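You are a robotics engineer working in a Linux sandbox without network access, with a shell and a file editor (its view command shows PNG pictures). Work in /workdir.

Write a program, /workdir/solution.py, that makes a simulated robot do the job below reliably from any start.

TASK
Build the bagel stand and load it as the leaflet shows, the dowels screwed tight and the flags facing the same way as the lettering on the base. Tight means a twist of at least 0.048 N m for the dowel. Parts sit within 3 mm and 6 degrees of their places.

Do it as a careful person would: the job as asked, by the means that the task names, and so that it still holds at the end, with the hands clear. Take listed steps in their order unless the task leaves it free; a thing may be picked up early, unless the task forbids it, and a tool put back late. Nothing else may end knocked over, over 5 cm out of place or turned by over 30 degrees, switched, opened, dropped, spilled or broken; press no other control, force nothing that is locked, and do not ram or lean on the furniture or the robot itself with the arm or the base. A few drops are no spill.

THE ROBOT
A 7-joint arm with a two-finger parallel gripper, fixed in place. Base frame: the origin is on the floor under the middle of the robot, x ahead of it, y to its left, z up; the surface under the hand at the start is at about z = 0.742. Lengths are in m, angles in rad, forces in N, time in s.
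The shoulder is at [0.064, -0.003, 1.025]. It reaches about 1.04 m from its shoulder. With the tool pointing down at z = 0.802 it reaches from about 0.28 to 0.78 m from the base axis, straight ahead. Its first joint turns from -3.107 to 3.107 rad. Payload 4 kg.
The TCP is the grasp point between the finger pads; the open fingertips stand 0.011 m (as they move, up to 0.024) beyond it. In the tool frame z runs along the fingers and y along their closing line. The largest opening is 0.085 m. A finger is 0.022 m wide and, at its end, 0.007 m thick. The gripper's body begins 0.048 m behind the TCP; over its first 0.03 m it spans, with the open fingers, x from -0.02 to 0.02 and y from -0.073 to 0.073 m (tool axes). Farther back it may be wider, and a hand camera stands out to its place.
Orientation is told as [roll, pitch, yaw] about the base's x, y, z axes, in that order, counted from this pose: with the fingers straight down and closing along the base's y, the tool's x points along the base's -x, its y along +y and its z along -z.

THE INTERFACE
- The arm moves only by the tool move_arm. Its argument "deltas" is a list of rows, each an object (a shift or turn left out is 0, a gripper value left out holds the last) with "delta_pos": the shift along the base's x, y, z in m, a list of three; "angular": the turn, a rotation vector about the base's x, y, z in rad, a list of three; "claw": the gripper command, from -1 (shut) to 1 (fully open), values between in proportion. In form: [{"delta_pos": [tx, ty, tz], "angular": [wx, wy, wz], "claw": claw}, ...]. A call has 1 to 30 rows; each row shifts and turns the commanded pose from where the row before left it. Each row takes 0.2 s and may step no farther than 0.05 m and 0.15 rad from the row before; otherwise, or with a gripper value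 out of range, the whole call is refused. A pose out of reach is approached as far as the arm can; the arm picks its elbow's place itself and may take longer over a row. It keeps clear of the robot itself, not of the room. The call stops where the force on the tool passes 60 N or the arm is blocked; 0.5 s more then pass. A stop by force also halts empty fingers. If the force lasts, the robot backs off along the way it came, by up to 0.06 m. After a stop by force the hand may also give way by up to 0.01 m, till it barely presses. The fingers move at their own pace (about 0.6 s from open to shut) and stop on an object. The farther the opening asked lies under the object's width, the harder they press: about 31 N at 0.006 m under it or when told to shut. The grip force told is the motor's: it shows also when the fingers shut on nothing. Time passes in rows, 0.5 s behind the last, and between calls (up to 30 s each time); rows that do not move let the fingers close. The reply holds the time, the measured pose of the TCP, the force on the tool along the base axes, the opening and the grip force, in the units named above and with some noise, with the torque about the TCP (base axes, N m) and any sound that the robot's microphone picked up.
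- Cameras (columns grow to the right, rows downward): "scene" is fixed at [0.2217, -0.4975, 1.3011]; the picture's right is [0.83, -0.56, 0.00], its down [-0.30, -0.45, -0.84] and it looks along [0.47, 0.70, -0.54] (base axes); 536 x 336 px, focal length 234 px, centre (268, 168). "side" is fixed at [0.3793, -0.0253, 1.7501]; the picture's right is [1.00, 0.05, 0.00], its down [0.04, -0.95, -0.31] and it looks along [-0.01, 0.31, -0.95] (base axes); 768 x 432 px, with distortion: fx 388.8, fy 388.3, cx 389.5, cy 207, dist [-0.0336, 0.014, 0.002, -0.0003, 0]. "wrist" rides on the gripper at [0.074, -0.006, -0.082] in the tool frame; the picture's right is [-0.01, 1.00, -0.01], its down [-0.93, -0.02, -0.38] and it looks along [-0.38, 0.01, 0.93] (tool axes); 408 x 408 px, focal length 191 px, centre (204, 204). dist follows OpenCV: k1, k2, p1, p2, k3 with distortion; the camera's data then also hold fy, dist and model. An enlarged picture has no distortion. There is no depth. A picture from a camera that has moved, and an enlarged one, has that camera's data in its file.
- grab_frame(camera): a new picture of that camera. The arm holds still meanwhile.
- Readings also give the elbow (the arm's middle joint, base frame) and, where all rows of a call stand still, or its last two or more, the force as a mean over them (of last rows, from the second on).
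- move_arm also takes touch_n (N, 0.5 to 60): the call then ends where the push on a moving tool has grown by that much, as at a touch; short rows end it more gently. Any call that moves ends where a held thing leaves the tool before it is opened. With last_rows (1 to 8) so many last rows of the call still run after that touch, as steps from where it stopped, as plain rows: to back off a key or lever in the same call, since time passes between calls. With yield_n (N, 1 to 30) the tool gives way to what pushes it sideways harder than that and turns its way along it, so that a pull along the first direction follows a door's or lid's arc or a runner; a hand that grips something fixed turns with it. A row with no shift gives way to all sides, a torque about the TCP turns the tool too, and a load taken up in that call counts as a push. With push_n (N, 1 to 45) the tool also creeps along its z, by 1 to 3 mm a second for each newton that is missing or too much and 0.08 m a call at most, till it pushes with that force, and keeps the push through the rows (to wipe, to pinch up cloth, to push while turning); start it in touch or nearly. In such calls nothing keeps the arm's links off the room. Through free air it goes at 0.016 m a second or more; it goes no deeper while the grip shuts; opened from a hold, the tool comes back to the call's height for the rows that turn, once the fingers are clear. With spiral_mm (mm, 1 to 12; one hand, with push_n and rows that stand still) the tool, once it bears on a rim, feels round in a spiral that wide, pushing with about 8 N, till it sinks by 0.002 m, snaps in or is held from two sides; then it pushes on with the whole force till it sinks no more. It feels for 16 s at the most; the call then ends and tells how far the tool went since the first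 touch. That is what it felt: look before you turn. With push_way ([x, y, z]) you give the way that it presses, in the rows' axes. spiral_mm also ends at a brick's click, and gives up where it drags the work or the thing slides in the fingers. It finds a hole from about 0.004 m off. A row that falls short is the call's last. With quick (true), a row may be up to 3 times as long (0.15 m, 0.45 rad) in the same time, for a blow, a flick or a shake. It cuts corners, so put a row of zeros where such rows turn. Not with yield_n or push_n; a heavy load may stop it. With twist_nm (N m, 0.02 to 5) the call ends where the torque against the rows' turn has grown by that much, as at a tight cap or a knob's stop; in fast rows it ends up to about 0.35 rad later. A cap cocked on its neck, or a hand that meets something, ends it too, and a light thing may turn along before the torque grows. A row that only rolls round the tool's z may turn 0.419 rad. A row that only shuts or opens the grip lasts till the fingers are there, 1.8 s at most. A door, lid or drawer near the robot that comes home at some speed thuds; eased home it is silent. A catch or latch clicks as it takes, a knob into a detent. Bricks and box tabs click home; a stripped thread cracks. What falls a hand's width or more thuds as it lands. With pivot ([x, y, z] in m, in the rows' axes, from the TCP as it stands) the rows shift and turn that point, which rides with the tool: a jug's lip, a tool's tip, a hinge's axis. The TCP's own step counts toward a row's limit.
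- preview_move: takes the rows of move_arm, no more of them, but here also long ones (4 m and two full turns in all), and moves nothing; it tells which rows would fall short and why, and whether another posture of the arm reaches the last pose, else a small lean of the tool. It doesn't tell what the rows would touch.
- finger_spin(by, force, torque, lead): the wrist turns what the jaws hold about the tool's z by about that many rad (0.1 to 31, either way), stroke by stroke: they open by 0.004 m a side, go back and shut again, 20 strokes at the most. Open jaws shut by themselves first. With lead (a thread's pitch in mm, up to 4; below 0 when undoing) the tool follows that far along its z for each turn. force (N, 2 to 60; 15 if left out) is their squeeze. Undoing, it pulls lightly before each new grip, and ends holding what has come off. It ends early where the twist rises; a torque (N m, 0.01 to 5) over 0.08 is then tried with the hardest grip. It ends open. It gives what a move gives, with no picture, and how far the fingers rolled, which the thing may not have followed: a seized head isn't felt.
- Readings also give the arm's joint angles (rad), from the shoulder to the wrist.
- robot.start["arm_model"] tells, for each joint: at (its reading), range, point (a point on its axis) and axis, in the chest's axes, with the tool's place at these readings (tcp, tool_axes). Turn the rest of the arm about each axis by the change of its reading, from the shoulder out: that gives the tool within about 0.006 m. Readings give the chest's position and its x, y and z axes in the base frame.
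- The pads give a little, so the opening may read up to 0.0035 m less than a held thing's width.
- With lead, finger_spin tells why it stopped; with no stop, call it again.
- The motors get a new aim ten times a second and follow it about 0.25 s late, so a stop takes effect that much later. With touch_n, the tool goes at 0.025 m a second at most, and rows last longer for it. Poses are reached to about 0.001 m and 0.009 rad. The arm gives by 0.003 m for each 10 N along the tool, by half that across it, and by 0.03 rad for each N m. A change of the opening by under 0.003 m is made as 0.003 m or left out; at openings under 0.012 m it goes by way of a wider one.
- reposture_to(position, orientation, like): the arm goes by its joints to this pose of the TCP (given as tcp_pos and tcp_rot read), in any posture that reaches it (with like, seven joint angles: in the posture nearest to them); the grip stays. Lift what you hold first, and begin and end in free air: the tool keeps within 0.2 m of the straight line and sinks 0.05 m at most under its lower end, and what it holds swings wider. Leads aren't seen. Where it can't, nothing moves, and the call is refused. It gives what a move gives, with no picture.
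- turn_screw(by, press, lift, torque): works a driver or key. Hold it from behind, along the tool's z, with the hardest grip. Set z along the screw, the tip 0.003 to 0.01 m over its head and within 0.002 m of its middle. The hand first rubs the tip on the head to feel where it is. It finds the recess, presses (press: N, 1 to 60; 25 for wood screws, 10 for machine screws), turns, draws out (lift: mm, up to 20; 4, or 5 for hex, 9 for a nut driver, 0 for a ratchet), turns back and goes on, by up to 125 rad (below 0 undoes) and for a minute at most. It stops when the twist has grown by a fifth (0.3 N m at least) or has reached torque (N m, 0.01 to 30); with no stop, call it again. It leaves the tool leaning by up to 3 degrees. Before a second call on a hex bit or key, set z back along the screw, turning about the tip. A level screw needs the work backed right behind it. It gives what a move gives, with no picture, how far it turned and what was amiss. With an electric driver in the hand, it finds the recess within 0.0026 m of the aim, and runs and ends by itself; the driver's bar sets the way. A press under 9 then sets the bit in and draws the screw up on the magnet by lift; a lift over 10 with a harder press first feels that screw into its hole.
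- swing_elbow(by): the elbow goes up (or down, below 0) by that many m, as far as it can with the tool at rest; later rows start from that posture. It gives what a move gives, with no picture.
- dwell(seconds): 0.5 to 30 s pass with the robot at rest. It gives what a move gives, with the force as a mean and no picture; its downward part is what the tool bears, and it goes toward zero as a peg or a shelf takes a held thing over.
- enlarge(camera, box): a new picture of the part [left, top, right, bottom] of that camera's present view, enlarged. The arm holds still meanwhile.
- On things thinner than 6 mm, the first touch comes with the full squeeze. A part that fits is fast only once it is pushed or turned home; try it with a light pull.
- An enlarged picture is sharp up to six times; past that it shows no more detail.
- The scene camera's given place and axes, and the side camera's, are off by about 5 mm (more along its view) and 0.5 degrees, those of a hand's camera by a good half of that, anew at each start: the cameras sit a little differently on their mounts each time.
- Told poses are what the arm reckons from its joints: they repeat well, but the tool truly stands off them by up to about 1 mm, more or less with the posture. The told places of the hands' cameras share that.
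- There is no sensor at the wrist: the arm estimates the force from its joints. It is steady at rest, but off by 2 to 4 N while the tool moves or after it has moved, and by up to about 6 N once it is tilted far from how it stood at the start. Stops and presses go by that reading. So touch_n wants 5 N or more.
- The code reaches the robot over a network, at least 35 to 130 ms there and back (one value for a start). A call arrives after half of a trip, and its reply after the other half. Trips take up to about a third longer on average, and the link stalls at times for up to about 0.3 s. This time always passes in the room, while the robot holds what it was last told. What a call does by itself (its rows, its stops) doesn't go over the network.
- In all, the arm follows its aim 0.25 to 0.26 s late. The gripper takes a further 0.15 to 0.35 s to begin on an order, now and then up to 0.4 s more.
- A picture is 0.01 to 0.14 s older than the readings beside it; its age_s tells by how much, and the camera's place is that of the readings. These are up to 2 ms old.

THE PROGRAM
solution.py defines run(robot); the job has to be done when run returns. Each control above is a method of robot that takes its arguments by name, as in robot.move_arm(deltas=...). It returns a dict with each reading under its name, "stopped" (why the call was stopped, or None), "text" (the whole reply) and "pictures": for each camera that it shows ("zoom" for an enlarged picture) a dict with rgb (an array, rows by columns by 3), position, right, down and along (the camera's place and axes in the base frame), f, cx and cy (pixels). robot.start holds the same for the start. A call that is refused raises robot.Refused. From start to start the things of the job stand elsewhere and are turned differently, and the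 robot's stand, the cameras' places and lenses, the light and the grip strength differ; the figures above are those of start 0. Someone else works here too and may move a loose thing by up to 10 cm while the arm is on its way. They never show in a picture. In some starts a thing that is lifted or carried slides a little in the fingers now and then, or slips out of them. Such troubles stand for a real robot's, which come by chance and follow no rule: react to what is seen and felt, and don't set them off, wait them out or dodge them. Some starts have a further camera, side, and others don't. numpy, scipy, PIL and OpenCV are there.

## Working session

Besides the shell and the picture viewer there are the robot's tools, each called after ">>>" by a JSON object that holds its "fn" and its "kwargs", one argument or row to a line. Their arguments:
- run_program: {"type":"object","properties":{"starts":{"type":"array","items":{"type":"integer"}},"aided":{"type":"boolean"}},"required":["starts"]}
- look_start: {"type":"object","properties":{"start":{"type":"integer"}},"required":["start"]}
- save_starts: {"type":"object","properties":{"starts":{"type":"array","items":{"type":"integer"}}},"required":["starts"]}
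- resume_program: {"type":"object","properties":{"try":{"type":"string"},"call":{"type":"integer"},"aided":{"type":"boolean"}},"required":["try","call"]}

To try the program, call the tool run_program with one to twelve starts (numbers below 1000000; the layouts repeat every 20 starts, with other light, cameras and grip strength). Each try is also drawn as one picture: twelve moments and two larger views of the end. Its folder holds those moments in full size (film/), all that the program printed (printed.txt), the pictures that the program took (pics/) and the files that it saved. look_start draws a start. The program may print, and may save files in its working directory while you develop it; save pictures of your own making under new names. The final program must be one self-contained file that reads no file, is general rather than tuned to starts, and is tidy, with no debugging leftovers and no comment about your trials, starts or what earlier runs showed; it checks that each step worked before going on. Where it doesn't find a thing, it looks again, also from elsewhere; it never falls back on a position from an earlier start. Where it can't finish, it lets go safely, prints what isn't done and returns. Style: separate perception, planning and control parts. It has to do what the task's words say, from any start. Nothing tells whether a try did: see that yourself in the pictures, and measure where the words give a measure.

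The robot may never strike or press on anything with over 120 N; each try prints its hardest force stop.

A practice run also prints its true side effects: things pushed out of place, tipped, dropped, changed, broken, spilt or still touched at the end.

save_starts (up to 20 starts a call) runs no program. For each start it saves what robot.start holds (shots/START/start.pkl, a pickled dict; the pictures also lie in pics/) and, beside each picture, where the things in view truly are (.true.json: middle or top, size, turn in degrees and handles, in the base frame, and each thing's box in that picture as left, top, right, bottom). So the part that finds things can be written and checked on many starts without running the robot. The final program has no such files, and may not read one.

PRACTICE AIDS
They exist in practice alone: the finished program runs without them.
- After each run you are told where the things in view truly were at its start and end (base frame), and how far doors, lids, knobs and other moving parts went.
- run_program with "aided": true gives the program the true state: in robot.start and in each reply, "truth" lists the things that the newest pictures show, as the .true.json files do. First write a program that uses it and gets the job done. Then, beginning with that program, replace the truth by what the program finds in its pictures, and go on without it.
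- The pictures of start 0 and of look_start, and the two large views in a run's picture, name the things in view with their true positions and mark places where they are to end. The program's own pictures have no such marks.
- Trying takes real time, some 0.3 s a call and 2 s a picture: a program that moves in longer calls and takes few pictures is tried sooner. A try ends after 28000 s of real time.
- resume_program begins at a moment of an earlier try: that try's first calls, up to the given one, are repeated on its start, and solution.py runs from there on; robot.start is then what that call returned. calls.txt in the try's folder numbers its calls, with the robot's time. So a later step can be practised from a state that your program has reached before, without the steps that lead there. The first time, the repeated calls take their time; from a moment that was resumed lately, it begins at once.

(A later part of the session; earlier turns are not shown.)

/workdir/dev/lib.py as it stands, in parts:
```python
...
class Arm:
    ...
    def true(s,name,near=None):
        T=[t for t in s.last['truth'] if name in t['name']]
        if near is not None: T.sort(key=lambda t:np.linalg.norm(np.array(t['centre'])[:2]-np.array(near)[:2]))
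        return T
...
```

```bash
cd /workdir && cat src/3_planning.py src/4_control.py dev/harness.py dev/c1.py dev/md.py dev/truth.py
```

```text
# ======================================================================== planning

LEAST_GAP, EASY_GAP, TRAVEL_GAP = 0.0012, 0.015, 0.02
MOST_ROLL = 2.3


class Reach:
    """What the arm can reach with its elbow up, and paths that swing round its first joint."""

    def __init__(self, start):
        model = start["arm_model"]
        joints = np.array(model["point"])
        chest = pose_of(start["chest position"], np.array(start["chest axes"]).T)
        self.shoulder = apply(chest, np.append(joints[0, :2], joints[1, 2]))
        self.upper_arm, self.forearm = norm(joints[3] - joints[1]), norm(joints[5] - joints[3])
        self.hand_length = norm(np.array(model["tcp"]) - joints[5])

    def azimuth(self, point):
        return bearing(point - self.shoulder)

    def spot(self, azimuth, radius, z):
        return np.append((self.shoulder + radius * toward(azimuth))[:2], z)

    def to_polar(self, pose):
        """Azimuth, radius, height, the two parts of the lean, and the roll about the tool."""
        azimuth = self.azimuth(pose[:3, 3])
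        axes = turn(-azimuth * UP) @ pose[:3, :3]
        lean = swing(-UP, axes[:, 2])
        radius = norm((pose[:3, 3] - self.shoulder)[:2])
        return np.array([azimuth, radius, pose[2, 3], *lean[:2], bearing(turn(-lean) @ axes[:, 0])])

    def from_polar(self, polar):
        axes = turn(polar[0] * UP) @ turn([*polar[3:5], 0]) @ hand_axes(polar[5])
        return pose_of(self.spot(*polar[:3]), axes)

    def arc(self, start, goal, step, turn_step):
        """Poses from just after the start to the goal, at most those steps apart."""
        a, b = self.to_polar(start), self.to_polar(goal)
        change = b - a
        way = norm([change[0] * max(a[1], b[1]), change[1], change[2]])
        turning = abs(change[0]) + norm(change[3:])
        count = int(np.ceil(max(way / step, turning / turn_step, 1)))
        return [self.from_polar(a + change * (k + 1) / count) for k in range(count)]

    def wrist_and_elbow(self, pose):
        wrist = pose[:3, 3] - self.hand_length * pose[:3, 2]
        line = wrist - self.shoulder
        span = min(norm(line), self.upper_arm + self.forearm)
        along = (span ** 2 + self.upper_arm ** 2 - self.forearm ** 2) / (2 * span)
        rise = np.sqrt(max(self.upper_arm ** 2 - along ** 2, 0))
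        upward = np.cross(unit(line), toward(bearing(line) + np.pi / 2))
        return wrist, self.shoulder + along * unit(line) + rise * upward

    def strain(self, pose):
        """0 for an easy pose, about 1 near a joint's end, infinite for one out of reach."""
        wrist, elbow = self.wrist_and_elbow(pose)
        stretch = norm(wrist - self.shoulder) / (self.upper_arm + self.forearm)
        outward = (wrist - self.shoulder) @ toward(self.azimuth(pose[:3, 3]))
        forearm = unit(wrist - elbow) @ pose[:3, :3]
        bend, roll = np.arccos(forearm[2]), self.to_polar(pose)[5]
        last_joint = roll + wrap(bearing(forearm) - roll, np.pi) * min(1.0, bend / 0.5)
        roll = max(abs(roll), abs(last_joint))
        if not 0.38 < stretch < 0.988 or outward < 0.17 or bend > 1.9 or roll > MOST_ROLL:
            return np.inf
        return ((roll / MOST_ROLL) ** 4 + max(0, stretch - 0.95) / 0.05
                + max(0, 0.45 - stretch) / 0.1)


def lattice(box, spacing=0.008):
    """Points all over the surface of a sheared box that is given by its eight corners."""
    cube = box.reshape(2, 2, 2, 3)
    counts = [int(norm(np.diff(cube, axis=k), axis=-1).max() / spacing) + 2 for k in range(3)]
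    shares = corners(*[np.linspace(0, 1, count) for count in counts])
    shares = shares[np.any(shares % 1 == 0, axis=1)]
    weights = [np.column_stack([1 - share, share]) for share in shares.T]
    return np.einsum("na,nb,nc,abcd->nd", *weights, cube)


class Planner:
    """Weighs poses and paths of the hand against the arm's reach and the things around."""

    def __init__(self, reach, mount):
        self.reach, self.mount = reach, mount
        camera = apply(mount, corners((-0.016, 0.016), (-0.016, 0.016), (-0.034, 0.002)))
        boxes = [PALM, camera, corners((-0.055, -0.032), (-0.018, 0.018), (-0.12, -0.079)),
                 corners((0.035, 0.07), (-0.006, 0.006), (-0.13, -0.108)),
                 corners((0.035, 0.08), (-0.047, 0.047), (-0.17, -0.14))]
        shell = np.vstack([*map(lattice, boxes), lathe((0.028, -0.1), (0.0375, -0.103))])
        wrist = np.outer(np.linspace(-0.135, -reach.hand_length, 10), UP)
        self._body = np.vstack([np.column_stack([shell, np.full(len(shell), 0.004)]),
                                np.column_stack([wrist, np.linspace(0.044, 0.062, 10)])])
        self._hands = {}

    def _hand(self, opening):
        """The hand as balls: rows of x, y, z and radius."""
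        key = round(opening, 3)
        if key not in self._hands:
            fingers = np.vstack([lattice(piece) for piece in finger_pieces(key)])
            margin = np.interp(finger_reach(key) - fingers[:, 2], [0.02, 0.05], [0, 0.003])
            self._hands[key] = np.vstack([np.column_stack([fingers, margin]), self._body])
        return self._hands[key]

    def gaps(self, pose, opening, solids, load=None):
        """The distance from the arm, the hand and its load to each solid, up to 0.05 m."""
        balls = self._hand(opening)
        wrist, elbow = self.reach.wrist_and_elbow(pose)
        carried = np.empty((0, 3)) if load is None else load.points[::3]
        points = np.vstack([apply(pose, balls[:, :3]), np.linspace(wrist, elbow, 8),
                            apply(pose, carried)])
        radii = np.concatenate([balls[:, 3], np.full(8, 0.06), np.zeros(len(carried))])
        gaps = np.full(len(solids), 0.05)
        for k, solid in enumerate(solids):
            near = norm(points - solid.pose[:3, 3], axis=1) - radii < norm(solid.half) + 0.05
            if near.any():
                gaps[k] = min(0.05, np.min(solid.distance(points[near]) - radii[near]))
        return gaps

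    def cost(self, poses, opening, solids):
        """How awkward and how tight these poses are; infinite where one is impossible."""
        strain = max(self.reach.strain(pose) for pose in poses)
        gaps = np.full(len(solids), EASY_GAP)
        for pose in poses:
            if strain == np.inf or np.any(gaps < LEAST_GAP):
                break
            gaps = np.minimum(gaps, self.gaps(pose, opening, solids))
        return np.inf if np.any(gaps < LEAST_GAP) else strain + np.sum((1 - gaps / EASY_GAP) ** 2)

    def raised(self, pose, z):
        """The pose lifted to a height, and drawn in or out as far as the arm needs for that."""
        lifted = shifted(pose, max(z - pose[2, 3], 0) * UP)
        outward = toward(self.reach.azimuth(pose[:3, 3]))
        shifts = sorted(np.arange(-0.25, 0.1, 0.01), key=abs)
        options = (shifted(lifted, shift * outward) for shift in shifts)
        return next((option for option in options if self.reach.strain(option) < np.inf), lifted)

    def route(self, start, goal, opening, solids, load=None):
        """Waypoints to the goal: directly where that is clear, else over what is in the way."""
        ends = [self.gaps(pose, opening, solids, load) for pose in (start, goal)]
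        wanted = np.minimum(np.minimum(*ends) - 0.002, TRAVEL_GAP)
        heights = min(start[2, 3], goal[2, 3]) + np.arange(0.03, 0.34, 0.03)
        routes = [[goal]] + [[self.raised(start, z), self.raised(goal, z), goal] for z in heights]
        shortfalls = []
        for waypoints in routes:
            poses = [pose for leg in zip([start] + waypoints, waypoints)
                     for pose in self.reach.arc(*leg, 0.02, 0.2)]
            shortfalls.append(max(np.max(wanted - self.gaps(pose, opening, solids, load), initial=0)
                                  for pose in poses))
            if shortfalls[-1] <= 0:
                break
        return routes[int(np.argmin(shortfalls))]

    def camera_at(self, eye, heading, pitch):
        """The tool's pose that has the camera at eye, looking down and by pitch toward heading."""
        axes = hand_axes(heading, pitch + np.arcsin(-self.mount[0, 2]))
        return pose_of(eye - axes @ self.mount[:3, 3], axes)

    def viewpoint(self, target, eyes, solids):
        """An easy pose from which the camera sees the target past the fingers, or None.

        The eyes are places for the camera, the better ones first.
        """
        for eye in eyes:
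            options = []
            for roll, pitch in itertools.product(np.linspace(-2.1, 2.1, 15),
                                                 np.linspace(-0.6, 0.6, 7)):
                pose = self.camera_at(eye, self.reach.azimuth(eye) + roll, pitch)
                x, y, z = apply(inverse(pose @ self.mount), target)
                if abs(x) < 0.6 * z and -0.7 * z < y < 0.0:
                    cost = self.cost([pose], MAX_OPENING, solids)
                    options.append((cost + (x * x + y * y) / z ** 2 + 0.1 * abs(roll), pose))
            cost, pose = min(options, key=lambda option: option[0], default=(np.inf, None))
            if cost < np.inf:
                return pose
        return None


# ========================================================================= control

DOWN_AXES = np.diag([-1.0, 1.0, -1.0])
TABLE_GUESS = 0.742


class Setback(Exception):
    """A step went wrong in a way that another attempt may mend."""


class Arm:
    """Moves the arm and the gripper, and keeps their latest readings."""

    def __init__(self, robot, reach):
        self.robot, self.reach, self.state = robot, reach, robot.start

    @property
    def pose(self):
        axes = Rotation.from_euler("xyz", self.state["tcp_rot"]).as_matrix() @ DOWN_AXES
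        return pose_of(self.state["tcp_pos"], axes)

    @property
    def opening(self):
        return self.state["opening"]

    @property
    def squeeze(self):
        return self.state["finger_force"]

    @property
    def force(self):
        return np.array(self.state.get("mean force", self.state["force"]))

    def is_at(self, goal, distance, angle):
        error = inverse(goal) @ self.pose
        return norm(error[:3, 3]) < distance and norm(turn_vector(error[:3, :3])) < angle

    def _follow(self, poses, **options):
        """Run through closely spaced poses. Tells whether nothing stopped the arm."""
        rows = [dict(delta_pos=(b - a)[:3, 3].tolist(),
                     angular=turn_vector(b[:3, :3] @ a[:3, :3].T).tolist())
                for a, b in zip([self.pose] + poses, poses + poses[-1:])]
        for first in range(0, len(rows), 30):
            self.state = self.robot.move_arm(deltas=rows[first:first + 30], **options)
            if self.state["stopped"]:
                return False
        return True

    def travel(self, waypoints):
        legs = zip([self.pose] + waypoints, waypoints)
        return self._follow([pose for leg in legs for pose in self.reach.arc(*leg, 0.035, 0.13)])

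    def slide(self, goal, step=0.02, **options):
        """Go along a straight line."""
        start = self.pose
        shift, twist = (goal - start)[:3, 3], turn_vector(goal[:3, :3] @ start[:3, :3].T)
        count = int(np.ceil(max(norm(shift) / step, norm(twist) / 0.1, 1)))
        return self._follow([pose_of(start[:3, 3] + t * shift, turn(t * twist) @ start[:3, :3])
                             for t in np.arange(1, count + 1) / count], **options)

    def settle(self, goal):
        """Take out what is left of the error after a move through free air."""
        for _ in range(2):
            if not self.is_at(goal, 0.0005, 0.005):
                self.slide(goal)

    def set_opening(self, width):
        claw = float(np.clip(2 * width / MAX_OPENING - 1, -1, 1))
        self.state = self.robot.move_arm(deltas=[dict(claw=claw)])
        if self.state["stopped"] or abs(self.opening - width) > 0.0004:
            self.state = self.robot.move_arm(deltas=[dict(claw=claw)] * 2)

    def raise_elbow(self):
        """Bring the elbow back up where it has sunk."""
        sunk = self.reach.wrist_and_elbow(self.pose)[1][2] - self.state["elbow"][2]
        if sunk > 0.03:
            self.state = self.robot.swing_elbow(by=float(sunk - 0.003))


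class Camera:
    """Takes enlarged pictures with the hand's camera and returns them as views."""

    def __init__(self, robot, arm):
        self.robot, self.arm = robot, arm
        picture = robot.grab_frame(camera="wrist")["pictures"]["wrist"]
        self.mount = inverse(arm.pose) @ told_pose(picture)
        self.f, self.size = picture["f"], min(picture["rgb"].shape[:2])
        self.centre = np.array([picture["cx"], picture["cy"]])
        self.mount_error, self.cast = np.eye(4), None

    def _enlarge(self, left, top, side):
        box = [int(left), int(top), int(left) + int(side), int(top) + int(side)]
        picture = self.robot.enlarge(camera="wrist", box=box)["pictures"]["zoom"]
        hand = [apply(self.arm.pose, piece) for piece in finger_pieces(self.arm.opening) + [PALM]]
        cast = paper_colour(picture["rgb"]) if self.cast is None else self.cast
        return View(picture, self.mount_error, cast, hand)

    def wide(self):
        """Two views that cover what the camera sees beyond the fingers."""
        side = int(0.6 * self.size)
        return [self._enlarge(left, 0, side) for left in (0, self.size - side)]

    def close_up(self, points, margin):
        """A view that just holds these points and a margin round them."""
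        local = apply(inverse(self.arm.pose @ self.mount @ self.mount_error), points).reshape(-1, 3)
        depth = np.maximum(local[:, 2:], 0.02)
        low, high = [np.clip(self.centre + self.f * pick((local[:, :2] + side) / depth, axis=0),
                             0, self.size) for pick, side in ((np.min, -margin), (np.max, margin))]
        side = np.clip(np.max(high - low), self.size / 6, 0.9 * self.size)
        return self._enlarge(*np.clip((low + high - side) / 2, 0, self.size - side), side)


# ---- dev harness
import pickle, time
LOG=[]; TAG=['']
_enl=Camera._enlarge
def _enlarge(self,*a):
    v=_enl(self,*a)
    import inspect
    st=[f.function for f in inspect.stack(0)[2:5]]
    LOG.append(dict(v.picture,tag=TAG[0] or '<'.join(st[:2]),H=self.arm.pose,opening=self.arm.opening,me=self.mount_error,cast=v.cast,truth=self.arm.state.get('truth'),clock=self.arm.state['clock']))
    v.index=len(LOG)-1
    return v
Camera._enlarge=_enlarge
EXTRA={}
def save():
    pickle.dump(LOG,open('d.pkl','wb')); pickle.dump(EXTRA,open('x.pkl','wb'))
def run(robot):
    try: run2(robot)
    finally: save()
def run2(robot):
    reach=Reach(robot.start); arm=Arm(robot,reach); cam=Camera(robot,arm); pl=Planner(reach,cam.mount)
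    table=TABLE_GUESS; shapes=kit_shapes(1.0); a0=reach.azimuth(arm.pose[:3,3]); S=None
    def sight(pose,scale,r):
        out=[]
        for k,h in enumerate(hole_places(pose,scale)):
            v=cam.close_up(h,r+0.008); px=find_insert(v,h,r)
            if px is not None: out.append((v,k,px))
        return out
    for off in (0,0.7,-0.7):
        arm.travel([pl.camera_at(reach.spot(a0+off,0.55,table+0.46),a0+off,-0.25)]); TAG[0]='search'
        V=cam.wide(); TAG[0]='hole'
        for g in base_candidates(V,V[0].eye,table,shapes['base']):
            s=sight(g.pose,1,0.025); print('cand',off,g.position.round(3),round(g.match,2),len(s),end='; ')
            if len(s)==3: S=s; break
        if S: break
    pose,scale,me,miss=calibrate(S,g.pose); A=reach.azimuth(pose[:3,3])
    for roll,lean,h in ((2.0,0,0.17),(0,0.5,0.2),(-2.0,0,0.17)):
        arm.travel([pose_of(pose[:3,3]+h*UP-0.08*lean*toward(A),hand_axes(A+roll,lean))])
        S+=sight(pose,scale,0.018); pose,scale,me,miss=calibrate(S,g.pose); cam.mount_error=me
    table=pose[2,3]-BASE_HEIGHT*scale
    print('\nbase',pose[:3,3].round(4),'scale %.3f miss %.2f n %d table %.4f'%(scale,miss*1000,len(S),table),me[:3,3].round(4))
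    EXTRA.update(pose=pose,scale=scale,me=me,table=table,start={k:v for k,v in robot.start.items() if k!='pictures'},mount=cam.mount)
    shapes=kit_shapes(scale); base=Thing('base','wood',shapes['base'],pose)
    TAG[0]='survey'
    arm.travel([shifted(arm.pose,0.12*UP)])
    for off,r,h,pitch in ((0,0.55,0.46,-0.25),(-0.6,0.55,0.46,-0.25),(-0.3,0.68,0.42,0.1),(0.3,0.68,0.42,0.1),(0.6,0.55,0.46,-0.25)):
        P=pl.camera_at(reach.spot(A+off,r,table+h),A+off,pitch); arm.travel([P]); cam.wide()
        if not arm.is_at(P,0.003,0.02): print('short',off,reach.strain(P))
    TAG[0]='letter'
    for side in (1,-1):
        F=side_face(base,side); t=F.mean((0,1)); n=side*pose[:3,1]
        P=pl.viewpoint(t,[t+d*n+0.38*UP for d in (0.2,0.16,0.12,0.09)],[])
        if P is None: print('noview',side); continue
        arm.travel([P]); v=cam.close_up(F[::23,::199],0.01); print('side',side,'near' if n@toward(A)<0 else 'far',round((v.eye-t)@n,2),round(lettering_score(v,F),4),arm.is_at(P,0.003,0.02),end='; ')
import cv2,sys,numpy as np,pickle
# montage from d.pkl: out cols scale  run[:sel] ...   sel = python slice/list or tag
out,n,sc=sys.argv[1],int(sys.argv[2]),float(sys.argv[3])
g=[]
for a in sys.argv[4:]:
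    r,_,sel=a.partition('@')
    L=list(enumerate(pickle.load(open(f'runs/{r}/d.pkl','rb'))))
    if sel and (sel[0].isdigit() or sel[0] in '-:'):
        L=eval(f'L[{sel}]') if ':' in sel else [L[int(i)] for i in sel.split(',')]
    elif sel: L=[l for l in L if l[1]['tag'].startswith(tuple(sel.split(',')))]
    for i,c in L:
        im=c['rgb'][:,:,::-1]
        if im.shape[1]>im.shape[0]*1.1:
            w=im.shape[0]; x=(im.shape[1]-w)//2; im=im[:,x:x+w]
        s=int(408*sc); im=cv2.resize(im,(s,s),interpolation=cv2.INTER_CUBIC if sc>1 else cv2.INTER_AREA)
        cv2.putText(im,f"{r.split('start')[-1]}:{i} {c['tag']}",(3,12),0,0.45,(0,0,255),1); g.append(im)
while len(g)%n: g.append(g[0]*0)
cv2.imwrite(out,np.vstack([np.hstack(g[i:i+n]) for i in range(0,len(g),n)]))
import json,glob,numpy as np
def truth(s):
    T={}
    for f in glob.glob(f'/workdir/shots/{s}/pics/*.true.json'):
        for t in json.load(open(f))['things']: T[(t['name'],tuple(t['centre']))]=t
    return list(T.values())
if __name__=='__main__':
  for s in range(20):
    T=truth(s)
    r=lambda n:sorted(round(float(np.hypot(t['centre'][0]-0.06,t['centre'][1])),2) for t in T if any(k in t['name'] for k in n))
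    P=np.array([t['centre'][:2] for t in T if t['name']!='dowel']); D=np.linalg.norm(P[:,None]-P,axis=2)+np.eye(len(P))
    print(s,r(['dowel']),r(['flag']),r(['bagel','collar'])[:1],r(['bagel','collar'])[-3:],D.min().round(3))
```

```bash
cd /workdir && python3 dev/md.py v/a.png 4 1 017_start19@survey,letter && python3 -c "
import pickle
L=pickle.load(open('runs/017_start19/d.pkl','rb'))
print([(l['tag'],l['rgb'].shape) for l in L][:4])
import json
print(json.load(open('shots/19/pics/000_scene.true.json')).keys())
for t in json.load(open('shots/19/pics/000_scene.true.json'))['things'][:16]: print(t)
" | cut -c1-260; ls shots/19/pics
```

```text
[('search', (408, 408, 3)), ('search', (408, 408, 3)), ('hole', (408, 408, 3)), ('hole', (408, 408, 3))]
dict_keys(['time_s', 'things'])
{'name': 'collar', 'centre': [0.274, 0.373, 0.74], 'size': [0.053, 0.053, 0.016], 'yaw': 70.0, 'tilt': 0, 'foot_top_z': [0.732, 0.748], 'box': [164, 137, 179, 148]}
{'name': 'plain mini bagel', 'centre': [0.494, 0.033, 0.743], 'size': [0.058, 0.055, 0.022], 'yaw': -2.0, 'tilt': 0, 'foot_top_z': [0.732, 0.755], 'box': [239, 184, 258, 201]}
{'name': 'plain mini bagel', 'centre': [0.197, 0.545, 0.743], 'size': [0.058, 0.055, 0.022], 'yaw': -143.0, 'tilt': 0, 'foot_top_z': [0.732, 0.755], 'box': [145, 117, 160, 127]}
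{'name': 'plain mini bagel', 'centre': [0.452, 0.147, 0.743], 'size': [0.058, 0.055, 0.022], 'yaw': -59.0, 'tilt': 0, 'foot_top_z': [0.732, 0.755], 'box': [219, 164, 237, 178]}
{'name': 'plain flag', 'centre': [0.583, 0.415, 0.758], 'size': [0.049, 0.025, 0.051], 'yaw': 58.0, 'tilt': 0, 'foot_top_z': [0.732, 0.783], 'box': [246, 113, 252, 128]}
{'name': 'collar', 'centre': [0.098, 0.459, 0.74], 'size': [0.053, 0.053, 0.016], 'yaw': 88.0, 'tilt': 0, 'foot_top_z': [0.732, 0.748], 'box': [116, 132, 133, 143]}
{'name': 'cocoa mini bagel', 'centre': [0.336, 0.209, 0.743], 'size': [0.058, 0.055, 0.022], 'yaw': -51.0, 'tilt': 0, 'foot_top_z': [0.732, 0.755], 'box': [182, 159, 200, 173]}
{'name': 'cocoa mini bagel', 'centre': [0.195, 0.448, 0.743], 'size': [0.058, 0.055, 0.022], 'yaw': -6.0, 'tilt': 0, 'foot_top_z': [0.732, 0.755], 'box': [143, 129, 159, 140]}
{'name': 'green tea flag', 'centre': [0.575, 0.307, 0.758], 'size': [0.049, 0.025, 0.051], 'yaw': -147.0, 'tilt': 0, 'foot_top_z': [0.732, 0.783], 'box': [248, 127, 258, 143]}
{'name': 'collar', 'centre': [0.553, 0.133, 0.74], 'size': [0.053, 0.053, 0.016], 'yaw': 1.0, 'tilt': 0, 'foot_top_z': [0.732, 0.748], 'box': [251, 162, 267, 176]}
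{'name': 'green tea mini bagel', 'centre': [0.521, 0.446, 0.743], 'size': [0.058, 0.055, 0.022], 'yaw': -155.0, 'tilt': 0, 'foot_top_z': [0.732, 0.755], 'box': [226, 118, 240, 128]}
{'name': 'green tea mini bagel', 'centre': [0.547, 0.25, 0.743], 'size': [0.058, 0.055, 0.022], 'yaw': -111.0, 'tilt': 0, 'foot_top_z': [0.732, 0.755], 'box': [241, 142, 257, 155]}
{'name': 'green tea mini bagel', 'centre': [0.117, 0.639, 0.743], 'size': [0.058, 0.055, 0.022], 'yaw': 53.0, 'tilt': 0, 'foot_top_z': [0.732, 0.755], 'box': [127, 110, 141, 119]}
{'name': 'cocoa flag', 'centre': [0.658, 0.267, 0.758], 'size': [0.049, 0.025, 0.051], 'yaw': -37.0, 'tilt': 0, 'foot_top_z': [0.732, 0.783], 'box': [271, 131, 284, 145]}
{'name': 'dowel', 'centre': [0.228, 0.678, 0.81], 'size': [0.012, 0.012, 0.144], 'yaw': -117.0, 'tilt': 3, 'foot_top_z': [0.738, 0.882], 'box': [152, 77, 160, 103]}
{'name': 'dowel', 'centre': [0.271, 0.656, 0.81], 'size': [0.012, 0.012, 0.144], 'yaw': -117.0, 'tilt': 3, 'foot_top_z': [0.738, 0.882], 'box': [162, 78, 170, 104]}
000_scene.json
000_scene.png
000_scene.true.json
000_side.json
000_side.png
000_side.true.json
000_wrist.json
000_wrist.png
000_wrist.true.json
```

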